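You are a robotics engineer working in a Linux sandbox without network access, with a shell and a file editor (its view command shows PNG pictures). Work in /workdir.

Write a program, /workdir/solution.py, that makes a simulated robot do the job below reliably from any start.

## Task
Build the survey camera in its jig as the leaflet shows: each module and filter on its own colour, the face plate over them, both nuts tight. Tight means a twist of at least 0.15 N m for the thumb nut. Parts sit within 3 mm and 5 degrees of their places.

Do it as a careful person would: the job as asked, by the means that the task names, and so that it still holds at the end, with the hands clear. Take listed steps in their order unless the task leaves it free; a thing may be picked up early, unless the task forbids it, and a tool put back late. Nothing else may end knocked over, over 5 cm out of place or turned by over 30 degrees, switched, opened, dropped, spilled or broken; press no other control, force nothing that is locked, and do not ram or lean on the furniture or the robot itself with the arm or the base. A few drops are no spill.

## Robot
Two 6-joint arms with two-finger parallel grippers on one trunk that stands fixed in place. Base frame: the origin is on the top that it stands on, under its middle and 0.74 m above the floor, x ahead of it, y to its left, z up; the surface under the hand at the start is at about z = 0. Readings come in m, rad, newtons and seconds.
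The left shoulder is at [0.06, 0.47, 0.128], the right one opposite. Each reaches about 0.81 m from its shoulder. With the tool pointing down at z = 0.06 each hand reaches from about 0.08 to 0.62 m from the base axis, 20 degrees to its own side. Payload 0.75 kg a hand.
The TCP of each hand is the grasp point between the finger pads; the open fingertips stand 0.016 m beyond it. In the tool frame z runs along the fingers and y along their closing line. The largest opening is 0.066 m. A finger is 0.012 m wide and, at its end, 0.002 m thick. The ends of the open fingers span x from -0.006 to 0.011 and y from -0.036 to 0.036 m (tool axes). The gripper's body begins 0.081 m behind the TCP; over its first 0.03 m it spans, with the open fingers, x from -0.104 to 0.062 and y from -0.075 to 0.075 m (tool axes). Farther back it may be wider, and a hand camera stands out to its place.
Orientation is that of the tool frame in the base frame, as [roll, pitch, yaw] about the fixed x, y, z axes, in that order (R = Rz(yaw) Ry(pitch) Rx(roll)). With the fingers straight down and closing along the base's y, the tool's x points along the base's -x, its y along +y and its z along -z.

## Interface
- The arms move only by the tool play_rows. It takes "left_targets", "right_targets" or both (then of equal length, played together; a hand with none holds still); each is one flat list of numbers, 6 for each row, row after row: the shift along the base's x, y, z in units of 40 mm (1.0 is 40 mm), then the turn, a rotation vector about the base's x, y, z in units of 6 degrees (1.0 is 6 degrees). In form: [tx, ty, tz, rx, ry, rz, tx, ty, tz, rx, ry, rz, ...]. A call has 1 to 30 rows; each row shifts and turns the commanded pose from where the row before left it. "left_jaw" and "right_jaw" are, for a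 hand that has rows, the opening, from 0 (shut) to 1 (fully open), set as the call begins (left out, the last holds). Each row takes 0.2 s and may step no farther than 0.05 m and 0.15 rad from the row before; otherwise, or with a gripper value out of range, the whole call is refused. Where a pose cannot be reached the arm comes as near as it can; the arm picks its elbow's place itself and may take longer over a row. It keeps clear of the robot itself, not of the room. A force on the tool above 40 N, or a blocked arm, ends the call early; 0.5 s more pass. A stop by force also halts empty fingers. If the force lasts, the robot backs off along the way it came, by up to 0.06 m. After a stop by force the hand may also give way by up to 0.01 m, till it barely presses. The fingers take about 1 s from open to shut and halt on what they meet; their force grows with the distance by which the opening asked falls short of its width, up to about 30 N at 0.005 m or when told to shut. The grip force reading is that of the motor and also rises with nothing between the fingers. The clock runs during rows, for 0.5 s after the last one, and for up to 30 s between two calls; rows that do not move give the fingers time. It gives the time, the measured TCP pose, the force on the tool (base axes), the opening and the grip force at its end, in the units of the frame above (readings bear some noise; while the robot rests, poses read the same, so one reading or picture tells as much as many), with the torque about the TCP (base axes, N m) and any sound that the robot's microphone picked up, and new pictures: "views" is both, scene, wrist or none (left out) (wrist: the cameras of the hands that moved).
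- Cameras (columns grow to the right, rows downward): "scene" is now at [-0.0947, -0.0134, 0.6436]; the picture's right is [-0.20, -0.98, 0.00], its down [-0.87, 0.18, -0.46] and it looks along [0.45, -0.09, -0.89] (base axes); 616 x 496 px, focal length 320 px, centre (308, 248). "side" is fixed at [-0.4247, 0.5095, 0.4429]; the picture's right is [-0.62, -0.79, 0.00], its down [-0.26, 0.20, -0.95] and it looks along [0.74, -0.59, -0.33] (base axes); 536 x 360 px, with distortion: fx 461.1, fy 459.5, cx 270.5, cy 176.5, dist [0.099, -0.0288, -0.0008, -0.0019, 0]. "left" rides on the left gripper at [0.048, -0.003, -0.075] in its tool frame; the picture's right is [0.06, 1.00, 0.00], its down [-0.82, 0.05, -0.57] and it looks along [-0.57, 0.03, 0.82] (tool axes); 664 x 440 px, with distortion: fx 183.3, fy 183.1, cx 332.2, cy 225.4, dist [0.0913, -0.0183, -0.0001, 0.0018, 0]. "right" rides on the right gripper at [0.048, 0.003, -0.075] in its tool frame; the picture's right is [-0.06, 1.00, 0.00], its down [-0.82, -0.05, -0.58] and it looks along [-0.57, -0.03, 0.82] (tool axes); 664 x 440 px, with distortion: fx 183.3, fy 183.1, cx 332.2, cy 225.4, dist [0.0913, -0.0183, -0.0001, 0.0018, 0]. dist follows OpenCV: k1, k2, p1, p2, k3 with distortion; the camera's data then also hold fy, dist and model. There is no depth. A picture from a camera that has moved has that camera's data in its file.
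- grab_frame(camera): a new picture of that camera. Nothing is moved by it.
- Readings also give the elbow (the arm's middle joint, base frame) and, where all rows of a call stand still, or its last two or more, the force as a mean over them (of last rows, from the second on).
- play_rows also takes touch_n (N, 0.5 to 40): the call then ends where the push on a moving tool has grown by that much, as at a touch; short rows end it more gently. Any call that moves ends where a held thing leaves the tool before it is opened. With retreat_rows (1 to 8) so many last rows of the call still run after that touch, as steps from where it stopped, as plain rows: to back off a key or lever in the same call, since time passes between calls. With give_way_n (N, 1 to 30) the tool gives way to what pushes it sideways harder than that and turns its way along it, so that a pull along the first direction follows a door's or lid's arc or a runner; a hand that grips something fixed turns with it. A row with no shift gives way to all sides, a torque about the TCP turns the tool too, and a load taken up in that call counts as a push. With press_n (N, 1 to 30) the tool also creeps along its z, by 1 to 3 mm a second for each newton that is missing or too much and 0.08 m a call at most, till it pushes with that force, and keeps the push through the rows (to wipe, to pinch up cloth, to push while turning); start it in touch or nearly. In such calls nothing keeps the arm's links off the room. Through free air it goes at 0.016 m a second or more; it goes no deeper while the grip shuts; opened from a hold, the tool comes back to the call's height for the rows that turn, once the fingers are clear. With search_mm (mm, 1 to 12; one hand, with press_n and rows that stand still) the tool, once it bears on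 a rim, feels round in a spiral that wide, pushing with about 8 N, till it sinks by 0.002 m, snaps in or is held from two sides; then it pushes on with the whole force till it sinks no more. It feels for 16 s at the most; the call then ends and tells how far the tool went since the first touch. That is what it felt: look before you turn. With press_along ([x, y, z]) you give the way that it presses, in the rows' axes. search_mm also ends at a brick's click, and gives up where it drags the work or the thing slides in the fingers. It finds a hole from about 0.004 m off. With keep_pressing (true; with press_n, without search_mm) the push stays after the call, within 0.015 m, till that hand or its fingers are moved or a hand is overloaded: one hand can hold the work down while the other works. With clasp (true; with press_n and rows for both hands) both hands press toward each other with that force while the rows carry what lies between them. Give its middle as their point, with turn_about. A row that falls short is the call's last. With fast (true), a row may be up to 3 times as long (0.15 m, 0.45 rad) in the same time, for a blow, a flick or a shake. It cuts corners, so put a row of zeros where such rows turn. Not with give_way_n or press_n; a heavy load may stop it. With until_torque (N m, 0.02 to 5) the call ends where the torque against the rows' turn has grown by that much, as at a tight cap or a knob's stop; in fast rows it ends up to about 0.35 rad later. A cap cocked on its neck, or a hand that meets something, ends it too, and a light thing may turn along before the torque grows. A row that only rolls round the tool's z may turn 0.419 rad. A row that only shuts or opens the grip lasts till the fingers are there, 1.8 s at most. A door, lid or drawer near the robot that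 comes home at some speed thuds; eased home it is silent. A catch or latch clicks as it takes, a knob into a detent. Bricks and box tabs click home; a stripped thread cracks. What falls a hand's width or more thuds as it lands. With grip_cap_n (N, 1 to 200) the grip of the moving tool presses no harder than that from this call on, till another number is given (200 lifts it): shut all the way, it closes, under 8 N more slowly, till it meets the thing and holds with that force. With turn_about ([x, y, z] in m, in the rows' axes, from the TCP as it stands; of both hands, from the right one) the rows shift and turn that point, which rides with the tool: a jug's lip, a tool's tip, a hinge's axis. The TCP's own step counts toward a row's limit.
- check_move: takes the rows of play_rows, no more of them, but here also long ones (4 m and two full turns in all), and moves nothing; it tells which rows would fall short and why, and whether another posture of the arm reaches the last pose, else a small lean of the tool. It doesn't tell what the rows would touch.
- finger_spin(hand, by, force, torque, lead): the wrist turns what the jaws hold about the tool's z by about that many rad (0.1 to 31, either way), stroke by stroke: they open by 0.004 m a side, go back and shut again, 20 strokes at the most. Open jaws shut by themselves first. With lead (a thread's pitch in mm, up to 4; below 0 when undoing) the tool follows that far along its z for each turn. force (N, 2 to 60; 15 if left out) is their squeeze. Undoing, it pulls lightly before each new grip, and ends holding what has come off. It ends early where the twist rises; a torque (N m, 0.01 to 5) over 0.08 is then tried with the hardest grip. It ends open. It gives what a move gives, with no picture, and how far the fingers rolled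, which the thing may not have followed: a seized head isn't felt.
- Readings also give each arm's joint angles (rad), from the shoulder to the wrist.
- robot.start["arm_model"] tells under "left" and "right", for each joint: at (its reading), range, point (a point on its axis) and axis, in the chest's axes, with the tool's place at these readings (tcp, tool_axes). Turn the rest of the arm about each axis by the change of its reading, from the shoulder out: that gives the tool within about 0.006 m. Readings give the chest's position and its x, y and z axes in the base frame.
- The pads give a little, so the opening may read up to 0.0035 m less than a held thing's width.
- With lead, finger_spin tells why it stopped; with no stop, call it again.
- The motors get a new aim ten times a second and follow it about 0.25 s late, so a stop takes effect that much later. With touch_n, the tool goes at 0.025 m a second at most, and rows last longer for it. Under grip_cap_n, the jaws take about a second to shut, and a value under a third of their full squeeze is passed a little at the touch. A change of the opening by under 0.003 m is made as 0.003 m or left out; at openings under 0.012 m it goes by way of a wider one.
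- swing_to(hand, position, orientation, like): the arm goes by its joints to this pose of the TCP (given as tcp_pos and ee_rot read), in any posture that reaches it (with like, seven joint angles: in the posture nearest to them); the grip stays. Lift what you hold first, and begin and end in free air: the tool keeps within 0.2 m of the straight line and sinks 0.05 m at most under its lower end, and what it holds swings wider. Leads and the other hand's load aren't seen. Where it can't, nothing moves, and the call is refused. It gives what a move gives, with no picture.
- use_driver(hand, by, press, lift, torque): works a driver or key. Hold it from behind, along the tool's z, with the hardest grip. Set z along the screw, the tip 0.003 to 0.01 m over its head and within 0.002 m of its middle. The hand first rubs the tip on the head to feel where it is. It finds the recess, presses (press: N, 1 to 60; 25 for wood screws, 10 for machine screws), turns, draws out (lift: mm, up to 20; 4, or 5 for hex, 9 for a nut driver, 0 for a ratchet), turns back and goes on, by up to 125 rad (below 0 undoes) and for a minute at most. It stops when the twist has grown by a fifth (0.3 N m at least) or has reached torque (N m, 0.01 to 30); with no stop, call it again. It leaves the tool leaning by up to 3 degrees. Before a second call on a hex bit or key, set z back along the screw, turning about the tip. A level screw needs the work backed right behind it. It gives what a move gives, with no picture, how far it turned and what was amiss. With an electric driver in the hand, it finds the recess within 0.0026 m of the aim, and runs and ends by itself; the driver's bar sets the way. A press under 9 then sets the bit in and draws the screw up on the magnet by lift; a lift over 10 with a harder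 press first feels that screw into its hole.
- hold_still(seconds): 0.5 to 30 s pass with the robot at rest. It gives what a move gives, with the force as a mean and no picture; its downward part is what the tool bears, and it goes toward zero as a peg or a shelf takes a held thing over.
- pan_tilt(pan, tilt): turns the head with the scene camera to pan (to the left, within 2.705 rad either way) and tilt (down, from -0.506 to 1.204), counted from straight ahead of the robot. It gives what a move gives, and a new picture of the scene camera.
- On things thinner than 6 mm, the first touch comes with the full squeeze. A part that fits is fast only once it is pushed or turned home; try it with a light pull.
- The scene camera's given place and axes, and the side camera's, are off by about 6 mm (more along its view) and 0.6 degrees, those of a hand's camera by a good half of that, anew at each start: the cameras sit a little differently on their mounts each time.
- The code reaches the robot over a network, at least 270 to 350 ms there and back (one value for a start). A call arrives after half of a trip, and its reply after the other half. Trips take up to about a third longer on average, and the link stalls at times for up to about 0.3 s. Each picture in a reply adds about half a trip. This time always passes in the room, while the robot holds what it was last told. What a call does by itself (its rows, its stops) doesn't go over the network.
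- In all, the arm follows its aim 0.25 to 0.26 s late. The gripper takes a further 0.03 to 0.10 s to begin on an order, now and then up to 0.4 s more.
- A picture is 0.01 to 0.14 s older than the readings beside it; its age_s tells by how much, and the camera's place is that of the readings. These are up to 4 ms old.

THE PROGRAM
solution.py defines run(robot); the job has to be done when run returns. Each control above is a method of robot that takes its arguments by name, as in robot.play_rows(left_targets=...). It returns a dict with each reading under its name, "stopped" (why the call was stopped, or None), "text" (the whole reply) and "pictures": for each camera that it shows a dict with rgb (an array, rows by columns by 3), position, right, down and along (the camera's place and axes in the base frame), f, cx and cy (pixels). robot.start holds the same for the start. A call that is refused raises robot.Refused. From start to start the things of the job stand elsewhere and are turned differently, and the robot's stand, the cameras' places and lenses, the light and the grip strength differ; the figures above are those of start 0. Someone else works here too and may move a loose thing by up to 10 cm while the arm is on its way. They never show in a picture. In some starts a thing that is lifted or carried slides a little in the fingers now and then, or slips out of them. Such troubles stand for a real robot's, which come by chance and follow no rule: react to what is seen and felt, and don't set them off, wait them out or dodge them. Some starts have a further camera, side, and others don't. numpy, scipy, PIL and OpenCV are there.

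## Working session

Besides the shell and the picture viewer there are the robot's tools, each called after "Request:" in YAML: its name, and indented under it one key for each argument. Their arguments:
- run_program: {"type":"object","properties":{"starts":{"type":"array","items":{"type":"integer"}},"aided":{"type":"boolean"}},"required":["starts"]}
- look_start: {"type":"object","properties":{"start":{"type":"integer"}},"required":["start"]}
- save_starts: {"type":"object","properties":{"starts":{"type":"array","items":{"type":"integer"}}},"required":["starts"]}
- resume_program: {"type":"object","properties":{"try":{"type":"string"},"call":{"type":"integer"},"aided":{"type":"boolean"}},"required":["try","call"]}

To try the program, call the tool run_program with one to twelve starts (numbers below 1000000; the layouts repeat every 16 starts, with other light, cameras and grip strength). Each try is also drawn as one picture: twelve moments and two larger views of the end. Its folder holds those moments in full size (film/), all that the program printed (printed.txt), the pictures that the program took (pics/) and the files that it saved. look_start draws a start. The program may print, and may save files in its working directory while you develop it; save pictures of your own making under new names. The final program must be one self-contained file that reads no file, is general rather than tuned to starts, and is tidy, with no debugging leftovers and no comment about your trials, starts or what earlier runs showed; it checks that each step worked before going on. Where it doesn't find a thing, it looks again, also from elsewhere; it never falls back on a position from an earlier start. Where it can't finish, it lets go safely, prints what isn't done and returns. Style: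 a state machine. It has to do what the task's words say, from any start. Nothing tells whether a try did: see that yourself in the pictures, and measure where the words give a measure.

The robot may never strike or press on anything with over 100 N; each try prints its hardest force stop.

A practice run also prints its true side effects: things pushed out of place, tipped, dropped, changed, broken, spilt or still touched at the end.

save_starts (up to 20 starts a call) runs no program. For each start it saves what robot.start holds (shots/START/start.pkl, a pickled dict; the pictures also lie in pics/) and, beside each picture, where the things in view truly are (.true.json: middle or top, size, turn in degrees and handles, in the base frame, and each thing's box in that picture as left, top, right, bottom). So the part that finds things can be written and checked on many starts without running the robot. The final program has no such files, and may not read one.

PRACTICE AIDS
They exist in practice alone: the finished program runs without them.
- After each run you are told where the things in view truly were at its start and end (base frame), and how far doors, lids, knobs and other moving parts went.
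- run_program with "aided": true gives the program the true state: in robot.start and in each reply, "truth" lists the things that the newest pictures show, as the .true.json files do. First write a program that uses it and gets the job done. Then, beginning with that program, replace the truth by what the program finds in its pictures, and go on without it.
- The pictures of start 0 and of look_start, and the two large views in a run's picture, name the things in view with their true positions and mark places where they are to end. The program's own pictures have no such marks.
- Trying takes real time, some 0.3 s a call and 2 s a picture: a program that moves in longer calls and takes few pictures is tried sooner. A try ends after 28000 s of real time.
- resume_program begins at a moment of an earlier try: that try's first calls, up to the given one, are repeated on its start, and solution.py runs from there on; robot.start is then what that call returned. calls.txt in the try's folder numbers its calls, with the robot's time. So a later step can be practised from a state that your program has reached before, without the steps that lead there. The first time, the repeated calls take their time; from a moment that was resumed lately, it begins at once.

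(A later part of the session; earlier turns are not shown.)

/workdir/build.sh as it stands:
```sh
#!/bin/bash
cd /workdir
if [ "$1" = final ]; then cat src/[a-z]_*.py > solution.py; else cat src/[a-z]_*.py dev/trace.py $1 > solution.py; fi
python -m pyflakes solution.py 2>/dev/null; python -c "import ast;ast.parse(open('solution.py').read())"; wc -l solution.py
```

```bash
cd /workdir && cat src/g_bench.py
```

```text
# ----------------------------------------------------------------------------- what is where, and how to get at it

TRAVEL = 0.108                       # height of the TCP on its way
TILTS = np.array([0, 12, -12, 24, -24, 34]) * DEG
Stance = namedtuple("Stance", "cost tool")
Plan = namedtuple("Plan", "cost arm tool")


def stance(x, y, z, yaw=0.0, tilt=0.0):
    """A tool pose with the fingers down, tilted away from the camera's side."""
    return Pose((x, y, z), turn(Z * yaw) @ turn(-Y * tilt) @ DOWN)


def upright(tool):
    return stance(*tool.p, tool.yaw - np.pi)


def raised(tool):
    return Pose((*tool.p[:2], TRAVEL), tool.R)


def twins(kind, pose):
    """All poses in which a part looks the same."""
    return [pose @ Pose.flat(0, 0, 0, yaw) for yaw in np.arange(0, 2 * np.pi - 0.01, kind.period)]


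def grasps(kind, tilt):
    """Tool poses in the frame of an upright part, apart from its symmetry."""
    for yaw in (0, np.pi / 2) if kind is PLATE else (0,):
        R = stance(0, 0, 0, yaw, tilt).R
        lowest = min((R @ (TIP + X * side * 5 * MM - kind.pad))[2] for side in (-1, 1))
        yield Pose(Z * (kind.tips - lowest) - R @ kind.pad, R)


class Part:
    """A part of the camera. Its pose is None while it is lost, and rough until a hand's camera has seen it."""

    def __init__(self, kind, paint):
        self.kind, self.paint, self.shape = kind, paint, kind.shape(paint)
        self.pose, self.rough = None, True
        self.place = None                        # pose in the housing's frame, once it is built in

    def __str__(self):
        return f"{self.paint} {self.kind.name}"


class Bench:
    """The things on the table, and the ways in which the arms can work among them."""

    def __init__(self, arms):
        self.arms = arms
        self.parts = [Part(kind, colour) for kind in (MODULE, FILTER) for colour in COLOURS]
        self.parts += [Part(PLATE, "black"), Part(NUT, "gold"), Part(NUT, "gold")]
        self.home = self.housing = self.frames = self.leaflet = self.bare = None
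        self.shunned = []                        # tool poses at which something did not work

    # the state of the table

    def loose(self, kind=None):
        return [part for part in self.parts if part.place is None and kind in (None, part.kind)]

    def built(self, kind=None):
        return [part for part in self.parts if part.place is not None and kind in (None, part.kind)]

    def work(self, but=None):
        """The housing and what is built into it, as (shape, pose)."""
        inside = [(part.shape, self.housing @ part.place) for part in self.built() if part is not but]
        return [(housing_shape(self.frames), self.housing), *inside]

    def fixtures(self):
        tall = [(MAST, Pose())] + [(ARM_BASE, Pose.flat(*arm.chain.shoulder[:2])) for arm in self.arms]
        return tall + ([(LEAFLET, self.leaflet @ Pose(R=turn(Y * LEAFLET_LEAN)))] if self.leaflet else [])

    def around(self, point, but=None, radius=0.2):
        """The low things near a point."""
        things = [(part.shape, part.pose) for part in self.loose() if part.pose and part is not but]
        things += [(JIG, self.home), *self.work(but)]
        return [(shape, pose) for shape, pose in things if np.linalg.norm((pose.p - point)[:2]) < radius]

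    def seat(self, part):
        """Where a part belongs, in the housing's frame; for a nut, the tip of its stud."""
        if part.kind is MODULE:
            return Pose.flat(*PITCH * np.array(CORNERS[self.frames.index(part.paint)]), SEAT)
        if part.kind is FILTER:
            return Pose(self.module_under(part).place.p + Z * BODY)
        if part.kind is PLATE:
            return Pose.flat(0, 0, POST_TOP, np.pi / 2)
        studs = [Pose.flat(0, side * STUD, STUD_TOP) for side in (-1, 1)]
        free = [stud for stud in studs if all(stud.p[1] * nut.place.p[1] < 0 for nut in self.built(NUT))]
        return min(free, key=lambda stud: (self.housing @ stud).p[1])

    def module_under(self, part):
        return next(module for module in self.built(MODULE) if module.paint == part.paint)

    def take_stock(self, survey):
        """Notes the things that a survey shows; parts that are still where they were keep their poses."""
        if self.home is None:
            self.home, self.frames = survey.housing() or (None, None)
            self.housing = self.home
            if self.home is None:
                return
        self.leaflet = self.leaflet or survey.leaflet()
        known = [(JIG + [block("", 0.106, 0.106, 0, RIM + 3 * MM)], self.home), *self.work()]
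        spots = np.dstack([GROUND, np.zeros(GROUND.shape[:2])])
        allowed = within_work(GROUND) & ~footprint(JIG, (self.home.inv @ spots)[..., :2])
        if self.leaflet:
            sheet = [block("", 0.3, LEAFLET_WIDTH + 0.02, 0, 2 * MM, 0.15)]
            known.append((sheet, self.leaflet))
            allowed &= ~footprint(sheet, (self.leaflet.inv @ spots)[..., :2])
        if self.bare is None:
            self.bare = allowed & (survey.from_above(survey.strange, 0, 1) < 0.6)
        for plate in self.loose(PLATE):
            self.match([plate], [survey.plate(allowed)])
            known += [(plate.shape, plate.pose)] if plate.pose else []
        patches = {paint: survey.patches(paint, known) for paint in (*COLOURS, "gold")}
        patches["gold"] = [patch for patch in patches["gold"]
                           if all(np.linalg.norm(patch.place - red.place) > 20 * MM for red in patches["red"])]
        for paint, found in patches.items():
            parts = [part for part in self.loose() if part.paint == paint]
            self.match(parts, [Pose(patch.place) for patch in sorted(found[:len(parts)], key=lambda patch: patch.dark)])

    @staticmethod
    def match(parts, poses):
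        poses, strays = [pose for pose in poses if pose], []
        for part in parts:
            near = [pose for pose in poses if part.pose and np.linalg.norm((pose.p - part.pose.p)[:2]) < 30 * MM]
            if near:
                poses.remove(min(near, key=lambda pose: np.linalg.norm(pose.p - part.pose.p)))
            else:
                strays.append(part)
        for part, pose in zip(sorted(strays, key=lambda part: part.pose is not None), poses):
            part.pose, part.rough = pose, True

    def free_spots(self, kind, near, but):
        """Flat poses on bare table with room for a part and the fingers, the nearest first."""
        size = 0.095 if kind is PLATE else 0.04
        room = ndimage.distance_transform_edt(self.bare) * CELL
        spots = np.array([(*spot, 0.01) for spot in GROUND[::5, ::5][room[::5, ::5] > size]]).reshape(-1, 3)
        tried = []
        for spot in spots[np.argsort(np.linalg.norm(spots[:, :2] - near[:2], axis=1))]:
            if all(np.linalg.norm(spot - other) > 0.04 for other in tried):
                if clearance(spot[None], self.around(spot, but) + self.fixtures()) > size:
                    tried.append(spot)
                    yield Pose.flat(*spot[:2])

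    # planning

    def rate(self, arm, tool, opening, low):
        """The cost of coming down to a tool pose; infinite where it is out of reach or has no room."""
        postures = [arm.chain.reach(tool)]
        postures.append(None if postures[0] is None else arm.chain.reach(raised(tool)))
        if postures[1] is None:
            return np.inf
        fingers, body = hand_points(opening)
        tall = min(clearance(pose @ np.vstack([fingers, body]), self.fixtures()) for pose in (tool, raised(tool)))
        room = min(tall - 6 * MM, clearance(tool @ fingers, low), clearance(tool @ body, [*low, (TABLE, Pose())]) - 6 * MM)
        if room < 2 * MM:
            return np.inf
        cramped = max(0, 1 - room / (16 * MM)) * 4
        stretched = sum(max(0, 0.95 - q[2]) + max(0, 0.7 - q[4]) + max(0, abs(q[3]) - 0.5) for q in postures) * 2
        wound = max(0, abs(postures[0][5]) - 2.5) * 2
        shunned = sum(np.linalg.norm(tool.p - other.p) < 0.04 and abs(wrap(tool.yaw - other.yaw)) < 40 * DEG for other in self.shunned)
        return cramped + stretched + wound + 0.1 * abs(postures[0][5] - arm.q[5]) + 2 * shunned

    def best_stance(self, arm, part, pose, grasp, in_work=False):
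        """The best way for an arm to hold a part at a pose, be it on the table or in the work."""
        low = [] if in_work else self.around(pose.p, part)
        best = Stance(np.inf, None)
        spans = {other: np.linalg.norm(pose.p - other.chain.shoulder) for other in self.arms}
        if in_work and part.kind is NUT and spans[arm] > min(spans.values()) + 0.03:
            return best                          # a stretched arm is too unsteady to start a thread
        for twin in twins(part.kind, pose)[::1 + (part.kind.period < 30 * DEG)]:
            tool = twin @ grasp
            cost = self.rate(arm, tool, part.kind.opening, low)
            if in_work:
                cost += 0.3 * unit((tool.p - self.housing.p)[:2]) @ tool.R[:2, 0]
            if cost < best.cost:
                best = Stance(cost, tool)
        return best

    def cheapest(self, part, pose, goals, in_work, current):
        """The best arm and grasp that take a part from a pose to one of some goals."""
        best = Plan(np.inf, None, None)
        for tilt in TILTS[:1] if part.kind is NUT and in_work else TILTS:
            for arm in sorted(self.arms, key=lambda arm: arm is not current):
                for grasp in grasps(part.kind, tilt):
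                    cost = abs(tilt) / (12 * DEG) + 0.5 * (tilt < 0) + 0.7 * (arm is not current)
                    if cost < best.cost:
                        pick = self.best_stance(arm, part, pose, grasp)
                        cost += pick.cost
                    if cost < best.cost:
                        cost += min((self.best_stance(arm, part, goal, grasp, in_work).cost for goal in goals), default=np.inf)
                    if cost < best.cost:
                        best = Plan(cost, arm, pick.tool)
        return best

    def way_stations(self, part, near, count):
        """Free spots on the table from which a part can go straight to its seat."""
        seat = [self.housing @ self.seat(part)]
        spots = itertools.islice(self.free_spots(part.kind, near, part), 30)
        return itertools.islice((spot for spot in spots if self.cheapest(part, spot, seat, True, None).cost < 4), count)

    def plan(self, part, current):
        """How to pick a part up: for its seat, or else for a spot from which the other arm takes it on."""
        direct = self.cheapest(part, part.pose, [self.housing @ self.seat(part)], True, current)
        if direct.cost < 6:
            return direct
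        relay = self.cheapest(part, part.pose, list(self.way_stations(part, self.housing.p * (0.6, 0, 0), 4)), False, current)
        return relay if relay.cost + 4 < direct.cost else direct

    def vantages(self, arm):
        """Tool poses from which a hand's camera sees the housing from several sides."""
        away = unit((self.home.p - arm.chain.shoulder) * (1, 1, 0))
        side = np.sign(arm.chain.shoulder[1])
        for swing, tilt in ((-95, 0), (-25, 0), (10, 22), (50, 0), (105, 0)):
            yaw = np.arctan2(away[1], away[0]) + side * swing * DEG
            ahead = turn(Z * yaw) @ X * (0.025 if tilt == 0 else -0.02)
            tools = (stance(*(self.home.p + ahead - away * back)[:2], TRAVEL, yaw, tilt * DEG) for back in np.arange(0, 0.2, 0.02))
            yield from itertools.islice((tool for tool in tools if self.rate(arm, tool, OPENING, []) < 1.5), 1)

    def route(self, arm, target, load):
        """A joint path to a tool pose that keeps the hand and its load off the tall things; or None."""
        points = np.vstack([*hand_points(OPENING), load])
        start, fixtures = arm.tool, self.fixtures()
        wanted = min(25 * MM, *(clearance(pose @ points, fixtures) - 3 * MM for pose in (start, target)))
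        side = np.sign(arm.chain.shoulder[1])
        hubs = [np.array([x, side * y, TRAVEL]) for x, y in ((0.26, 0.2), (0.26, 0.08), (0.3, 0.35), (0.18, 0.2))]
        hubs.sort(key=lambda hub: np.linalg.norm(hub - start.p) + np.linalg.norm(hub - target.p))
        choices = [[]] + [[Pose(hub, R) for R in turns] for turns in ([start.R, target.R], [start.R], [target.R]) for hub in hubs]
        best = (0, None)
        for stops in choices:
            path = [arm.q]
            for stop in [*stops, target]:
                leg = path and arm.chain.glide(path[-1], stop)
                path = leg and path + leg
            room = min(clearance(arm.chain.actual(q)[0] @ points, fixtures) for q in path) if path else -1
            if room > best[0]:
                best = (room, path[1:])
            if path and room >= wanted:
                return path[1:]
        return best[1]
```

```bash
cd /workdir && cat src/h_job.py
```

```text
# ----------------------------------------------------------------------------- the job

PRESS = 6 * MM                       # a command this far below the stud's tip gives some 2 N
FIRST_TURN = 1.6                     # rad
QUICK_TURN = 34                      # so much turning cannot yet bring a nut to its seat
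MOST_TURN = 70
LEAD = 0.8 * MM / (2 * np.pi)        # of the thread, per rad
SEATED_TWIST = 0.11                  # readings in N m; they include the friction of the wrist
ASKED_TWIST = 0.15
ENOUGH_TWIST = 0.18                  # if three pulls reach it, each from a new hold
FULL_TWIST = 0.28
PULL_STEP = 0.025                    # rad
MOST_VISITS = 12                     # of one state for one part
GAZES = ((0, 1.1), (0.35, 1.15), (-0.35, 1.15), (0, 0.9))
LOOKOUTS = ((0.26, 0.05), (0.36, 0.25), (0.12, 0.2), (0.36, 0.5))
CLOSE = (5, 4, 3, 2, 1.5, 1.5)       # pixels searched across each edge, round by round
FIRM_HOLD = (MM, 0.6 * MM, 1.2 * MM, 0.012, 0.02, 0.015)     # how far a held part may shift and turn, in the tool's axes
LOOSE_HOLD = (4 * MM, MM, 5 * MM, 0.02, 0.1, 0.02)


def along(pose, spread):
    """The covariance of a spread that is given in the axes of a pose."""
    root = np.kron(np.eye(2), pose.R) * spread
    return root @ root.T


def trusted(found, count=15):
    return found.share > 0.55 and found.count >= count


class Job:
    """The state machine. Each state is a method that does one step, checks it and returns the next state."""

    def __init__(self, robot):
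        self.robot = robot
        self.arms = [Arm(robot, side) for side in ("left", "right")]
        self.bench = Bench(self.arms)
        self.arm = self.arms[0]                  # the arm at work; the other one is parked
        self.part = None                         # the part being built in
        self.held = None                         # its pose in the tool frame while it is held
        self.goal = None                         # its seat in the housing's frame, turned to suit the hand
        self.turned = 0.0                        # how far the nut has been turned on its stud
        self.pulls = []                          # the twists reached on it since it met its seat
        self.visits = Counter()
        self.trouble = ""

    def run(self, state):
        while state:
            self.visits[state] += 1
            if self.visits[state] > MOST_VISITS * (2 if state in (self.regrip, self.screw) else 1):
                self.trouble = f"'{state.__name__}' was tried too often"
                state = self.give_up
            try:
                state = state()
            except (Halted, self.robot.Refused) as stop:
                self.trouble = str(stop)
                state = self.recover

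    # moves

    def rise(self):
        if self.arm.tool.p[2] < TRAVEL - 10 * MM:
            self.arm.line(raised(self.arm.tool))

    def travel(self, target, jaw=None):
        self.rise()
        load = self.held @ wire(self.part.shape, Z, 0.02)[0] if self.held else np.zeros((0, 3))
        path = self.bench.route(self.arm, target, load)
        if path is None:
            raise Halted("no free way for the hand")
        self.arm.follow(path, jaw)

    def park(self):
        rest = stance(0.3, self.arm.chain.shoulder[1], 0.22)
        if np.linalg.norm(self.arm.tool.p - rest.p) > 0.05:
            self.travel(rest)

    def use(self, arm):
        if arm is not self.arm:
            self.park()
            self.arm = arm

    def over(self, height):
        """The tool pose that holds the part at a height above its seat."""
        return (self.bench.housing @ self.goal).moved(Z * height) @ self.held.inv

    def align(self, height):
        """Brings the held part to a height above its seat by eye; False if the hold is no longer good."""
        for _ in range(3):
            self.arm.line(self.over(height))
            self.arm.settle(self.over(height), 0.6 * MM, self.held.p, tries=2)
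            if not self.sight_load():
                return False
            if np.hypot(*self.offset().p[:2]) < 1.1 * MM:
                break
        return True

    # looking

    def offset(self):
        """The held part's pose, counted from its seat."""
        return (self.bench.housing @ self.goal).inv @ self.arm.tool @ self.held

    def sight_work(self, view, hidden):
        """Updates the housing's pose, from its frames or from the face plate that covers them."""
        bench = self.bench
        plate = next(iter(bench.built(PLATE)), None)
        place = plate.place if plate else Pose()
        shape = plate.shape if plate else bench.work()[0][0]
        others = (bench.work(plate) if plate else bench.work()[1:]) + [self.arm.fingers, *hidden]
        found = fit(view, shape, bench.housing @ place, [2 * MM] * 3 + [0.004, 0.004, 0.015], others,
                    prior=bench.home @ place, reaches=CLOSE)
        if trusted(found, 60):
            bench.housing = found.pose @ place.inv
        return trusted(found, 60)

    def sight_held(self, view):
        """Updates the part's pose in the hand; False if it is gone or about to go."""
        kind, tool = self.part.kind, self.arm.tool
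        if self.arm.width < kind.width / 2:
            return False
        shape, before, others = self.part.shape, tool @ self.held, self.bench.work() + [self.arm.fingers]
        firm = FIRM_HOLD * np.repeat([1, 0.2 if kind is NUT else 1], 3)
        found = fit(view, shape, before, along(tool, firm), others, reaches=(3, 2, 1.5, 1.5))
        if found.share < 0.75 or np.linalg.norm(found.pose.p - before.p) > 2 * MM:
            start = slide_search(view, shape, before, 13 * MM, others, stride=MM, axes=tool.R.T[::2])[0]
            slid = [fit(view, shape, pose, along(tool, LOOSE_HOLD), others, prior=before, reaches=CLOSE) for pose in (before, start)]
            found = max([found._replace(share=found.share + 0.05), *slid], key=lambda found: found.share * found.count ** 0.5)
        if not trusted(found):
            return False
        self.held = tool.inv @ found.pose
        pad, tip = self.held.inv @ np.array([kind.pad, TIP])
        return tip[2] < kind.top - 3 * MM and np.hypot(*pad[:2]) < (3 * MM if kind is NUT else kind.width / 4 + 2 * MM)

    def sight_load(self):
        """Looks at the held part and the work under it."""
        view = self.arm.look()
        good = self.sight_held(view)
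        self.sight_work(view, [(self.part.shape, self.arm.tool @ self.held)])
        return good

    def sight_loose(self, view, part, radius):
        """The fit of a part near where it is thought to lie, and how well it shows; or None and 0."""
        yaws = {MODULE: np.arange(-40, 41, 10), PLATE: (-4, 0, 4)}.get(part.kind, (0,)) if radius > 20 * MM else (0,)
        others = [self.arm.fingers, *self.bench.work()]
        start, score = slide_search(view, part.shape, part.pose, radius, others, np.array(yaws) * DEG)
        found = fit(view, part.shape, start, [0.01, 0.01, 0.0007, 0.01, 0.01, 0.15], others,
                    prior=Pose(start.p * (1, 1, 0), start.R), reaches=CLOSE)
        if score < 0.2 or found.share < 0.6 or not trusted(found):
            return None, 0
        return Pose.flat(*found.pose.p, found.pose.yaw), score * found.share

    def views_of_seat(self):
        """Views of the part's seat, with the housing's pose updated: from where the hand is, then from other sides."""
        arm, bench = self.arm, self.bench
        for swing in (0, 60, -120, 150, -60):
            if swing:
                tool = stance(*(bench.housing @ self.goal.p)[:2], TRAVEL, arm.tool.yaw - np.pi + swing * DEG)
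                if bench.rate(arm, tool, OPENING, []) == np.inf:
                    continue
                self.travel(tool)
            view = arm.look()
            self.sight_work(view, [(self.part.shape, bench.housing @ self.goal)])
            yield view

    def sight_nut(self):
        """The nut's pose counted from the tip of its stud, or None if it is not there."""
        for view in self.views_of_seat():
            stud = self.bench.housing @ self.goal
            guess = stud.moved(-Z * min(MM + LEAD * self.turned, 6 * MM))
            found = fit(view, self.part.shape, guess, [2 * MM, 2 * MM, MM] + [0.003] * 3,
                        self.bench.work() + [self.arm.fingers], reaches=CLOSE)
            if trusted(found):
                return stud.inv @ found.pose
        return None

    # states: getting ready

    def begin(self):
        """Takes both arms out of the head camera's view."""
        for self.arm in self.arms:
            self.arm.anchor()
            self.arm.line(stance(0.3, self.arm.chain.shoulder[1], 0.22), OPENING)
        return self.survey

    def survey(self):
        """Finds the housing, the leaflet and the parts with the head camera."""
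        for pan, tilt in GAZES:
            self.bench.take_stock(Survey(View(self.robot.pan_tilt(pan=pan, tilt=tilt)["pictures"]["scene"])))
            if self.bench.leaflet and all(part.pose for part in self.bench.parts):
                break
        if self.bench.home is None:
            self.trouble = "the housing was not found"
            return self.give_up
        return self.calibrate

    def calibrate(self):
        """Measures the errors of each arm from pictures of the housing and of its own fingers."""
        bench = self.bench
        shape = bench.work()[0][0]
        for arm in self.arms[::-1]:
            self.use(arm)
            pictures = []
            for tool in bench.vantages(arm):
                self.travel(tool, OPENING)
                view = arm.look()
                pictures.append(view.rgb)
                radius, yaws = (21 * MM, (0,)) if arm.sightings else (48 * MM, (-6, -3, 0, 3, 6))
                start = slide_search(view, shape, bench.home, radius, [arm.fingers], np.array(yaws) * DEG, 3 * MM)[0]
                found = fit(view, shape, start, [0.02] * 3 + [0.1] * 3, [arm.fingers], reaches=(7, *CLOSE))
                if found.share > 0.7 and found.count > 150:
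                    arm.sight_housing(view, found, bench.home)
            if len(arm.sightings) < 4 or not arm.sight_fingers(pictures):
                return self.calibrate
            arm.calibrate()
        return self.choose

    # states: fetching a part

    def choose(self):
        """Takes the next part in the leaflet's order: modules, filters, face plate, nuts."""
        self.visits.clear()
        self.bench.shunned, self.turned, self.pulls = [], 0.0, []
        left = self.bench.loose()
        if not left:
            return self.finish
        kind = left[0].kind
        side = 1 if kind is NUT else -np.sign(self.arm.chain.shoulder[1])
        self.part = min(self.bench.loose(kind), key=lambda part: side * part.pose.p[1] if part.pose else np.inf)
        return self.approach

    def approach(self):
        """Takes a hand over the part and finds it, and its neighbours, in that hand's picture."""
        bench, part = self.bench, self.part
        plan = part.pose and bench.plan(part, self.arm)
        if not plan or not plan.arm:
            return self.search
        self.use(plan.arm)
        self.travel(raised(plan.tool), part.kind.opening)
        view = self.arm.look()
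        pose, merit = self.sight_loose(view, part, 36 * MM)
        for other in bench.loose():
            if other is not part and other.pose and other.rough and np.linalg.norm(other.pose.p - part.pose.p) < 0.11:
                other.pose = self.sight_loose(view, other, 24 * MM)[0] or other.pose
        if pose is None:
            bench.shunned.append(plan.tool)
            return self.search
        part.pose, part.rough = pose, False
        return self.grasp

    def search(self):
        """Looks for the part anew: with the head camera, then from the hands."""
        part, bench = self.part, self.bench
        part.pose = None
        self.park()
        for pan, tilt in GAZES[:3]:
            bench.take_stock(Survey(View(self.robot.pan_tilt(pan=pan, tilt=tilt)["pictures"]["scene"])))
            if part.pose:
                return self.approach
        for arm in self.arms:
            self.use(arm)
            for x, y in LOOKOUTS:
                self.travel(stance(x, y * np.sign(arm.chain.shoulder[1]), 0.17), OPENING)
                bench.take_stock(Survey(arm.look(), [arm.fingers]))
                if part.pose:
                    return self.approach
        self.trouble = f"the {part} was not found"
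        return self.give_up

    def grasp(self):
        """Looks at the part from close by, takes it and lifts it."""
        part, kind = self.part, self.part.kind
        plan = self.bench.plan(part, self.arm)
        if not plan.arm:
            self.trouble = f"no hand can get at the {part}"
            return self.give_up
        self.use(plan.arm)
        arm, grasp = self.arm, part.pose.inv @ plan.tool
        self.travel(raised(plan.tool), kind.opening)
        arm.line(plan.tool.moved(Z * 42 * MM))
        pose = self.sight_loose(arm.look(), part, 12 * MM)[0]
        if pose is None:
            return self.approach
        part.pose = pose
        arm.line((pose @ grasp).moved(Z * 5 * MM))
        arm.line(pose @ grasp)
        arm.settle(pose @ grasp, MM, tries=2)
        if np.linalg.norm(arm.tool.p - (pose @ grasp).p) < 3.5 * MM:
            arm.grip(0)
        if not kind.width - 3 * MM < arm.width < kind.width + 9 * MM:
            self.bench.shunned.append(plan.tool)
            arm.grip(kind.opening)
            return self.approach
        self.held = arm.tool.inv @ pose
        self.held.p[1] = 0
        self.rise()
        return self.carry

    def carry(self):
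        """Checks the hold and takes the part over its seat."""
        bench, part = self.bench, self.part
        if not self.sight_held(self.arm.look()):
            return self.put_down
        best = bench.best_stance(self.arm, part, bench.housing @ bench.seat(part), self.held.inv, True)
        if best.tool is None or (part.kind is NUT and np.arccos(-self.held.R[2, 2]) > 6 * DEG):
            return self.put_down
        self.goal = bench.housing.inv @ best.tool @ self.held
        self.travel(raised(best.tool))
        return self.start_thread if part.kind is NUT else self.seat

    def put_down(self):
        """Sets the part on bare table, for a new hold or for the other arm."""
        arm, bench, part = self.arm, self.bench, self.part
        if arm.width < part.kind.width / 2:
            self.held = None
            return self.search
        spots = itertools.chain(bench.way_stations(part, arm.tool.p, 1), bench.way_stations(part, bench.housing.p * (0.6, 0, 0), 6),
                      itertools.islice(bench.free_spots(part.kind, arm.tool.p, part), 30))
        tool = next((best.tool for best in (bench.best_stance(arm, part, spot, self.held.inv) for spot in spots) if best.tool), None)
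        if tool is None:
            raise Halted("no room to put the part down")
        spot = tool @ self.held
        self.travel(raised(tool))
        arm.line(spot.moved(Z * 20 * MM) @ self.held.inv)
        self.sight_held(arm.look())
        arm.line(spot.moved(Z * 6 * MM) @ self.held.inv)
        arm.line(spot.moved(-Z * MM) @ self.held.inv, gently=True)
        arm.grip(part.kind.opening)
        self.held, part.pose = None, spot
        self.rise()
        return self.approach

    # states: building it in

    def seat(self):
        """Lines the part up over its seat, lowers it in and lets go."""
        arm, bench, part, kind = self.arm, self.bench, self.part, self.part.kind
        arm.line(self.over(kind.entry + (27 * MM if kind is FILTER else 12 * MM)))
        view = arm.look()
        if not self.sight_held(view):
            return self.put_down
        hidden = [(part.shape, arm.tool @ self.held)]
        self.sight_work(view, hidden)
        if kind is FILTER:
            module = bench.module_under(part)
            found = fit(view, module.shape, bench.housing @ module.place, [MM, MM, 0.3 * MM, 0.004, 0.004, 0.03],
                        bench.work(module) + hidden + [arm.fingers])
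            if trusted(found):
                module.place.p[:2] = self.goal.p[:2] = (bench.housing.inv @ found.pose.p)[:2]
        if not self.align(kind.entry + 4 * MM):
            return self.put_down
        depth = -2 * MM
        if kind is MODULE:
            depth = max(depth, bench.housing.p[2] + RIM + 2.5 * MM - (self.over(0) @ TIP)[2])
        for push in (0, 2.5 * MM):
            arm.line(self.over(depth - push), gently=True)
            self.sight_load()
            if self.offset().p[2] < kind.sunk and self.offset().lean < 12 * DEG:
                arm.grip(kind.release)
                self.held = None
                self.rise()
                return self.inspect
            if np.hypot(*self.offset().p[:2]) > 1.6 * MM or self.offset().lean > 4 * DEG:
                break
        return self.seat

    def inspect(self):
        """Checks that the part sits at its seat."""
        bench, part, kind = self.bench, self.part, self.part.kind
        spread, reaches = ([MM] * 3 + [0.02] * 3, (2.5, 1.5, 1.5)) if kind is FILTER else ([2 * MM] * 3 + [0.06] * 3, CLOSE)
        for view in self.views_of_seat():
            seat = bench.housing @ self.goal
            found = fit(view, part.shape, seat, spread, bench.work() + [self.arm.fingers], reaches=reaches)
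            off = seat.inv @ found.pose
            if trusted(found) and np.linalg.norm(off.p) < 3 * MM and off.lean < (2 if kind is PLATE else 5) * DEG:
                if kind is PLATE:
                    bench.housing = found.pose @ self.goal.inv
                part.place = self.goal @ Pose.flat(*off.p[:2], 0, off.yaw) if kind is MODULE else self.goal
                return self.choose
        return self.search

    def start_thread(self):
        """Presses the nut on the tip of its stud and gives it a first turn."""
        arm = self.arm
        arm.unwind()
        self.goal = Pose(self.goal.p, self.bench.housing.R.T @ upright(arm.tool).R @ self.held.R)
        arm.line(self.over(14 * MM))
        if not self.sight_load() or not self.align(4 * MM):
            return self.put_down
        arm.press(max(self.offset().p[2], 0) + PRESS + 1.5 * MM)
        self.sight_load()
        if np.hypot(*self.offset().p[:2]) < 1.5 * MM and self.offset().p[2] < 0.5 * MM:
            self.turned = FIRST_TURN
            arm.wind(FIRST_TURN, 0.1)
            return self.regrip
        arm.line(self.over(14 * MM))
        return self.start_thread

    def regrip(self):
        """Lets go of the nut on its stud and looks at it; unless it is tight, takes it again on the wrist's axis."""
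        arm, bench = self.arm, self.bench
        arm.grip(NUT.opening)
        self.held = None
        arm.unwind()
        nut = self.sight_nut()
        if nut is None:
            self.turned, self.pulls = 0.0, []
            return self.search
        around = Pose(bench.housing @ self.goal @ (nut.p * (0.5, 0.5, 1)) + Z * (5 * MM + TIP[2]), upright(arm.tool).R)
        if arm.tool.p[2] > around.p[2] + 15 * MM:
            arm.line(raised(around))
            arm.line(around)
            return self.regrip
        tight = max(self.pulls, default=0) > FULL_TWIST or sum(pull > ENOUGH_TWIST for pull in self.pulls) >= 3
        if tight and nut.p[2] < -3.2 * MM:
            self.part.place = self.goal.moved(Z * nut.p[2])
            self.rise()
            return self.choose
        arm.settle(around, MM, Z * 4 * MM, tries=3)
        arm.grip(0)
        if arm.width < NUT.width - 3 * MM:
            return self.regrip
        if self.turned < 2 * np.pi:
            arm.press(PRESS)
        return self.tighten if self.pulls else self.screw

    def screw(self):
        """Turns the nut as far as the wrist goes; slowly, and feeling for it, where its seat may be near."""
        arm = self.arm
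        while arm.stroke > 0.1:
            quick, before = QUICK_TURN - self.turned > 0.6, arm.stroke
            resisted = arm.wind(min(before, QUICK_TURN - self.turned if quick else 0.6), 0.35 if quick else 0.1)
            self.turned += before - arm.stroke
            if resisted or arm.twist > SEATED_TWIST:
                return self.tighten
        if self.turned > MOST_TURN:
            self.trouble = "a nut does not come to its seat"
            return self.give_up
        return self.regrip

    def tighten(self):
        """Pulls on in small steps, till the twist is well over what is asked or the fingers only slip."""
        arm, twists, peaks = self.arm, [0.0, 0.0], [0.0]
        while arm.stroke > 0 and arm.width > NUT.width - 1.2 * MM and peaks[-1] <= FULL_TWIST:
            arm.roll(-PULL_STEP, PULL_STEP)
            self.turned += PULL_STEP
            twists.append(arm.twist)
            peaks.append(max(peaks[-1], np.mean(twists[-3:])))
            if len(peaks) > 6 and peaks[-1] < SEATED_TWIST and not self.pulls:
                return self.screw
            if len(peaks) > 20 or sum(peak > ASKED_TWIST for peak in peaks) > 10:
                break
        if peaks[-1] > SEATED_TWIST:
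            self.pulls.append(peaks[-1])
        return self.regrip

    # states: ending

    def recover(self):
        """Gets clear after a move that ended early."""
        arm = self.arm
        if self.bench.home is None:
            return self.survey
        if self.held and arm.width < self.part.kind.width / 2:
            self.held = None
        if self.turned or not self.held and arm.width > 10 * MM:
            self.held = None
            arm.grip(arm.width + 10 * MM)
        arm.line(Pose((*arm.tool.p[:2], max(TRAVEL, arm.tool.p[2])), arm.tool.R))
        arm.anchor()
        if self.part is None:
            return self.calibrate
        return self.regrip if self.turned else self.carry if self.held else self.search

    def finish(self):
        self.park()
        print("The survey camera is built and both nuts are tight.")

    def give_up(self):
        """Lets go safely, gets clear and tells what is left."""
        print(f"Stopped: {self.trouble}. Not done:", ", ".join(map(str, self.bench.loose())))
        try:
            if self.held:
                self.put_down()
            self.park()
        except (Halted, self.robot.Refused) as stop:
            print(f"The {self.arm.side} hand could not get clear: {stop}")


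def run(robot):
    job = Job(robot)
    job.run(job.begin)
```

```bash
cd /workdir && cat dev/trace.py dev/summ.py dev/lib.py dev/nuts.py dev/slips.py dev/x_nuts_only.py dev/revive.py
```

```text
# ---- development tracing (not part of the final program)
import pickle, inspect as _inspect, time as _time, traceback as _tb
np.set_printoptions(precision=3, suppress=True, linewidth=200)
LOG = []; JOB = [None]; PIC = {}
def say(*a): print(*a, file=open('say.txt', 'a'))
def r1(x, k=1000): return np.round(np.asarray(x)*k, 1)
def _tr(reply, part):
    if not part or not reply.get('truth'): return ''
    name = part.kind.name if part.kind in (PLATE, NUT) else str(part)
    return [(r1(t['centre']).astype(int).tolist(), t.get('yaw'), t.get('tilt')) for t in reply['truth'] if t['name'] == name]
def _pp(p): return None if p is None else (p.p.copy(), p.R.copy())
def _sc(others): return [([tuple(s) for s in sh], _pp(p)) for sh, p in others]
_fit, _slide, _play, _look, _settle = fit, slide_search, Arm.play, Arm.look, Arm.settle
def _name(shape): return 'fingers' if isinstance(shape, Edges) else ({4: 'filter', 6: 'module', 9: 'plate', 13: 'housing'}[len(shape)] if shape[0].paint != 'gold' else 'nut')+':'+shape[0].paint[:3]
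def fit(view, shape, pose, spread, others=(), prior=None, **k):
    f = _fit(view, shape, pose, spread, others, prior, **k); who = _inspect.stack()[1].function
    say(f'     fit {who} {_name(shape)} {f.share:.2f} {f.count} d', r1(pose.twist_to(f.pose)), 'at', r1(f.pose.p), 'lean', round(f.pose.lean/DEG, 1))
    if not isinstance(shape, Edges): LOG.append(dict(tag='fit', who=who, pic=PIC.get('n'), shape=[tuple(s) for s in shape], pose=_pp(pose), spread=spread, others=_sc(others), prior=_pp(prior), k=k, found=_pp(f.pose), share=f.share, count=f.count))
    return f
def slide_search(view, shape, pose, radius, *a, **k):
    p, s = _slide(view, shape, pose, radius, *a, **k); say(f'     slide {_name(shape)} {s:.2f}', r1(pose.twist_to(p))[[0, 1, 2, 5]]); return p, s
def play(self, aims, jaw=None, **o):
    try: _play(self, aims, jaw, **o)
    finally:
        r = self.reply; h = self.side; who = [f.function for f in _inspect.stack()[1:4]]
        if r['stopped'] or 'grip' in who or 'roll' in who or [x for x in r['text'].split('\n') if x and not x.startswith(('left_', 'right_', 'left joints', 'right joints', 'chest', 'head', 'time'))]:
            say(f"   {who[0]} t={r['time']} w={r[h+'_grip_width']*1000:.1f} g={r[h+'_grip_force']} tz={r[h+'_torque'][2]} q5={self.q[5]:.3f} lag5={(self.aim-self.q)[5]*1000:.0f}", r['stopped'] or '',
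                [x for x in r['text'].split('\n') if not x.startswith(('left_', 'right_', 'left joints', 'right joints', 'chest', 'head', 'time', 'stopped')) and x] or '')
def look(self):
    v = _look(self); r = self.reply; j = JOB[0]; PIC['n'] = PIC.get('n', -1)+1
    LOG.append(dict(tag='look', n=PIC['n'], call=CALLS[0], side=self.side, tool=_pp(self.tool), cam=_pp(v.pose), q=self.q.copy(), aim=self.aim.copy(), width=self.width, time=r['time'], truth=r.get('truth'), state=PIC.get('state'), part=str(j.part), held=_pp(j.held),
                    picture={k: x for k, x in r['pictures'][self.side].items() if k != 'rgb'}))
    say(f"   look#{PIC['n']} c{CALLS[0]} t={r['time']} w={self.width*1000:.1f} tool", r1(self.tool.p), 'truth', _tr(r, j.part)); return v
Arm.play, Arm.look = play, look
_offset = Job.offset
def offset(self):
    o = _offset(self)
    if PIC.get('said') != PIC['n']: say('     offset', r1(o.p), 'lean', round(o.lean/DEG, 1), 'held', r1(self.held.p))
    PIC['said'] = PIC['n']; return o
Job.offset = offset
def _wrap(name):
    f = getattr(Job, name)
    def g(self):
        PIC['state'] = name
        say(f'{name.upper()} {self.part} {self.arm.side} c{CALLS[0]} t={self.arm.reply["time"]} cpu={_time.process_time():.0f}', self.trouble); self.trouble = self.trouble if name == 'give_up' else ''
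        LOG.append(dict(tag='state', name=name, call=CALLS[0], snap=_snap(self)))
        if name == 'calibrate': LOG.append(dict(tag='bare', bare=self.bench.bare))
        if name == 'choose': pickle.dump(LOG, open('log.pkl', 'wb'))
        return f(self)
    g.__name__ = name; setattr(Job, name, g)
def _snap(j):
    b = j.bench
    return dict(arms=[dict(aim=a.aim.copy(), q=a.q.copy(), errors=a.chain.errors.copy(), fs=a.friction.state.copy(), fp=a.friction.spread.copy(), mount=_pp(a.given_mount)) for a in j.arms], arm=j.arms.index(j.arm), part=j.part and b.parts.index(j.part), held=_pp(j.held), goal=_pp(j.goal), turned=j.turned, pulls=list(j.pulls),
                home=_pp(b.home), housing=_pp(b.housing), frames=b.frames, leaflet=_pp(b.leaflet), parts=[(_pp(p.pose), p.rough, _pp(p.place)) for p in b.parts])
for _n, _f in list(vars(Job).items()):
    if _n in 'begin survey calibrate choose approach search grasp carry put_down seat inspect start_thread regrip screw tighten recover finish give_up stand_up'.split(): _wrap(_n)
CALLS = [0]
class _Robot:
    def __init__(self, r): self.r = r; self.start = r.start; self.Refused = r.Refused
    def __getattr__(self, n):
        def call(**k):
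            out = getattr(self.r, n)(**k); CALLS[0] += 1
            if n == 'pan_tilt': LOG.append(dict(tag='scene', call=CALLS[0], truth=out.get('truth'), picture={k: x for k, x in out['pictures']['scene'].items() if k != 'rgb'}))
            return out
        return call
def run(robot):
    try:
        JOB[0] = Job(_Robot(robot)); LOG.append(dict(tag='start', start={k: v for k, v in robot.start.items() if k != 'pictures'})); JOB[0].run(JOB[0].begin)
    except Exception: say(_tb.format_exc()); raise
    finally:
        if JOB[0]: print('visits to trouble states:', dict(Counter(e['name'] for e in LOG if e['tag'] == 'state' and e['name'] in ('search', 'put_down', 'recover', 'stand_up'))))
        pickle.dump(LOG, open('log.pkl', 'wb'))
import sys,glob,re
from collections import Counter
for pat in sys.argv[1:]:
  for d in sorted(glob.glob(f'/workdir/runs/{pat}*')):
    try: T=open(d+'/say.txt').read().split('\n')
    except: continue
    st=[l.split()[0] for l in T if l[:1].isupper() and l.split()[0].isupper()]
    ab=dict(BEGIN='',SURVEY='',CALIBRATE='cal ',CHOOSE=' |',APPROACH='a',GRASP='g',CARRY='c',SEAT='s',INSPECT='i',PUT_DOWN='P',SEARCH='?',RECOVER='!',START_THREAD='t',SCREW='w',REGRIP='',TIGHTEN='T',FINISH=' DONE',GIVE_UP=' GAVE UP',STAND_UP='U')
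    t=re.findall(r't=([\d.]+)',' '.join(T))
    print(d.split('/')[-1],''.join(ab.get(s,s) for s in st),t[-1] if t else '','CRASH' if any('Traceback' in l for l in T) else '')
import glob, pickle, sys, os
for f in sorted(glob.glob('/workdir/src/[a-z]_*.py')): exec(compile(open(f).read(), f, 'exec'))
np.set_printoptions(precision=4, suppress=True, linewidth=200)
from mont import mont
def load(run): return pickle.load(open(f'/workdir/runs/{run}/log.pkl','rb'))
def overlay(view, items, others=(), half=None, size=500, centre=None):
    px=[];ok=[]
    for shape,pose in items:
        e=visible_edges(view,shape,pose,others)
        if len(e.points)==0: continue
        s,f=find_edges(view,e,pose,1.5); p=view.pixel(pose@e.points); px.append(p); ok.append(f&(np.linalg.norm(s-p,axis=1)<.7))
    px=np.vstack(px) if px else np.array([[330,200.]]);ok=np.concatenate(ok) if ok else [False]
    c=(px.min(0)+px.max(0))/2 if centre is None else np.array(centre); half=half or (px.max(0)-px.min(0)).max()/2+10; s=size/(2*half)
    M=np.array([[s,0,size/2-s*c[0]],[0,s,size/2-s*c[1]]])
    im=cv2.warpAffine((255*(view.rgb[:,:,::-1]/255)**.75).astype(np.uint8),M,(size,size),flags=cv2.INTER_CUBIC)
    for p,o in zip(px,ok): cv2.circle(im,tuple(np.round(M@[*p,1]).astype(int).tolist()),1,(0,255,255) if o else (0,0,255),-1)
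    return im
import json
def layout(n):
    out=[]
    srcs=[json.load(open(f))['things'] for f in glob.glob(f'/workdir/shots/{n%16}/pics/*.true.json')]
    for d in glob.glob(f'/workdir/runs/0[12][90]_start{32+n%16}'): srcs+=[r.get('truth') or [] for r in load(os.path.basename(d))]
    for T in srcs:
        for t in T:
            if not any(o['name']==t['name'] and np.linalg.norm(np.array(o['centre'])-t['centre'])<.02 for o in out): out.append(t)
    return out
def P_(x): return None if x is None else Pose(*x)
def sh_(s): return [Solid(*x) for x in s]
class Run:
    def __init__(s,name):
        s.dir=glob.glob(f'/workdir/runs/{name}*')[0]; s.L=pickle.load(open(s.dir+'/log.pkl','rb'))
        s.looks=[e for e in s.L if e['tag']=='look']; s.fits=[e for e in s.L if e['tag']=='fit']
        s.files=sorted((f for f in glob.glob(s.dir+'/pics/*.png') if ('left' in f or 'right' in f) and not os.path.basename(f).startswith('000_')),key=lambda f:int(os.path.basename(f).split('_')[0]))
    def view(s,n):
        e=s.looks[n]; f=s.files[n]; assert e['side'] in f,(f,e['side'])
        return View(dict(e['picture'],rgb=cv2.imread(f)[:,:,::-1]),P_(e['cam']))
    def args(s,f): return s.view(f['pic']),sh_(f['shape']),P_(f['pose']),f['spread'],[(sh_(a),P_(b)) for a,b in f['others']],P_(f['prior'])
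    def show(s,f,**k):
        v,shape,pose,spread,others,prior=s.args(f); return overlay(v,[(shape,P_(f['found']))],others,**k)
def kind_of(shape): return NUT if shape[0][-1]=='gold' else {4:FILTER,6:MODULE,9:PLATE}.get(len(shape))
def fresh(shape):
    k=kind_of(shape); return k.shape(shape[0][-1]) if k else sh_(shape)
"""how far past its seat each nut was turned (aided runs)"""
import sys,glob,pickle,numpy as np
for pat in sys.argv[1:]:
  for d in sorted(glob.glob(f'/workdir/runs/{pat}*')):
    try: L=pickle.load(open(d+'/log.pkl','rb'))
    except Exception: continue
    out=[];cur=None;state=None
    for e in L:
        if e['tag']=='state':
            state=e['name']
            if state=='choose':
                if cur: cur['pulls']=e['snap'].get('pulls')
                cur=None
            if state=='start_thread' and cur is None: cur=dict(y=[],g=None); out.append(cur)
            if cur: cur['turned']=e['snap']['turned']; cur['pulls']=e['snap'].get('pulls')
        if e['tag']=='look' and cur is not None and e['truth']:
            T=[t for t in e['truth'] if t['name']=='thumb nut' and np.linalg.norm(np.array(t['centre'][:2])-e['tool'][0][:2])<.02]
            if not T: continue
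            if state=='start_thread': cur['y0']=T[0]['yaw']; cur['y']=[]
            elif 'y0' in cur and T[0]['centre'][2]<.0608: cur['y'].append(round((cur['y0']-T[0]['yaw']+180)%360-180))
    print(d.split('/')[-1],' | '.join(f"past {c['y']} turned {c['turned']:.1f} pulls {np.round(c['pulls'] or [],2).tolist()}" for c in out))
import sys,glob,pickle,numpy as np
for pat in sys.argv[1:]:
  for d in sorted(glob.glob(f'/workdir/runs/{pat}*')):
    try: L=pickle.load(open(d+'/log.pkl','rb'))
    except Exception: continue
    out=[];cur=None;state=None
    for e in L:
        if e['tag']=='state':
            state=e['name']
            if state=='carry': cur=[]; out.append(cur)
        if e['tag']=='look' and e['held'] is not None and e['truth'] and cur is not None:
            name=e['part'].replace('gold ','').replace('black ','')
            T=[t for t in e['truth'] if t['name']==name]
            if not T: cur.append(f"{state[0]}:gone"); continue
            t=min(T,key=lambda t:np.linalg.norm(np.array(t['centre'])-e['tool'][0]))
            if not cur: cur.append(name.split()[-1][:3])
            cur.append(f"{state[0]}{(e['tool'][0][2]-t['centre'][2])*1000:.0f}/{t.get('tilt')}")
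    print(d.split('/')[-1],' | '.join(' '.join(c[:4]) for c in out))

_choose = Job.choose
def choose(self):
    loose = self.bench.loose
    self.bench.loose = lambda kind=None: [p for p in loose(kind) if p.kind in (PLATE, NUT)]
    try: return _choose(self)
    finally: del self.bench.loose
Job.choose = choose
"""python dev/revive.py RUN CALL [extra.py]  -> solution.py that goes on from that state's snapshot"""
import sys,glob,pickle,base64,subprocess,zlib
d=glob.glob(f'/workdir/runs/{sys.argv[1]}*')[0]; L=pickle.load(open(d+'/log.pkl','rb')); call=int(sys.argv[2])
e=[e for e in L if e['tag']=='state' and e['call']==call][-1]
start=[x for x in L if x['tag']=='start'][0]['start']; start={k:v for k,v in start.items() if k not in('truth','text')}
bare=[x['bare'] for x in L if x['tag']=='bare']
blob=base64.b64encode(zlib.compress(pickle.dumps((start,e['snap'],e['name'],bare[-1] if bare else None)))).decode()
src=f'''
import base64, zlib
def revive(robot):
    start, s, name, bare = pickle.loads(zlib.decompress(base64.b64decode("{blob}")))
    r = _Robot(robot); now = robot.start; CALLS[0] = {call}
    pic = dict(rgb=np.zeros((2, 2, 3)), f=1, cx=0, cy=0, right=X, down=Y, along=Z, position=(0, 0, 0))
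    r.start = dict(start, pictures=dict(left=pic, right=pic)); j = JOB[0] = Job(r); b = j.bench
    LOG.append(dict(tag='start', start=start))
    P = lambda x: None if x is None else Pose(*x)
    for a, t in zip(j.arms, s['arms']):
        a.aim, a.chain.errors, a.friction.state, a.friction.spread, a.given_mount = t['aim'], t['errors'], t['fs'], t['fp'], P(t['mount']); a.read(now)
    j.arm = j.arms[s['arm']]; j.part = None if s['part'] is None else b.parts[s['part']]; j.held, j.goal = P(s['held']), P(s['goal'])
    j.turned = s.get('turned', 0); j.pulls = s.get('pulls', [])
    b.home, b.housing, b.frames, b.leaflet = P(s['home']), P(s['housing']), s['frames'], P(s['leaflet'])
    b.bare = within_work(GROUND) & (GROUND[..., 0] < .48) if bare is None else bare
    for p, (pose, rough, place) in zip(b.parts, s['parts']): p.pose, p.rough, p.place = P(pose), rough, P(place)
    return j, getattr(j, name)
def go_on(j, state): j.run(state)
def run(robot):
    try: go_on(*revive(robot))
    except Exception: say(_tb.format_exc()); raise
    finally: pickle.dump(LOG, open('log.pkl', 'wb'))
'''
if len(sys.argv)>3: src+=open(sys.argv[3]).read()
open('/tmp/extra.py','w').write(src); subprocess.run(['/workdir/build.sh','/tmp/extra.py']); print(e['name'])
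```

```bash
cd /workdir && ./build.sh
```

```text
1745 solution.py
```

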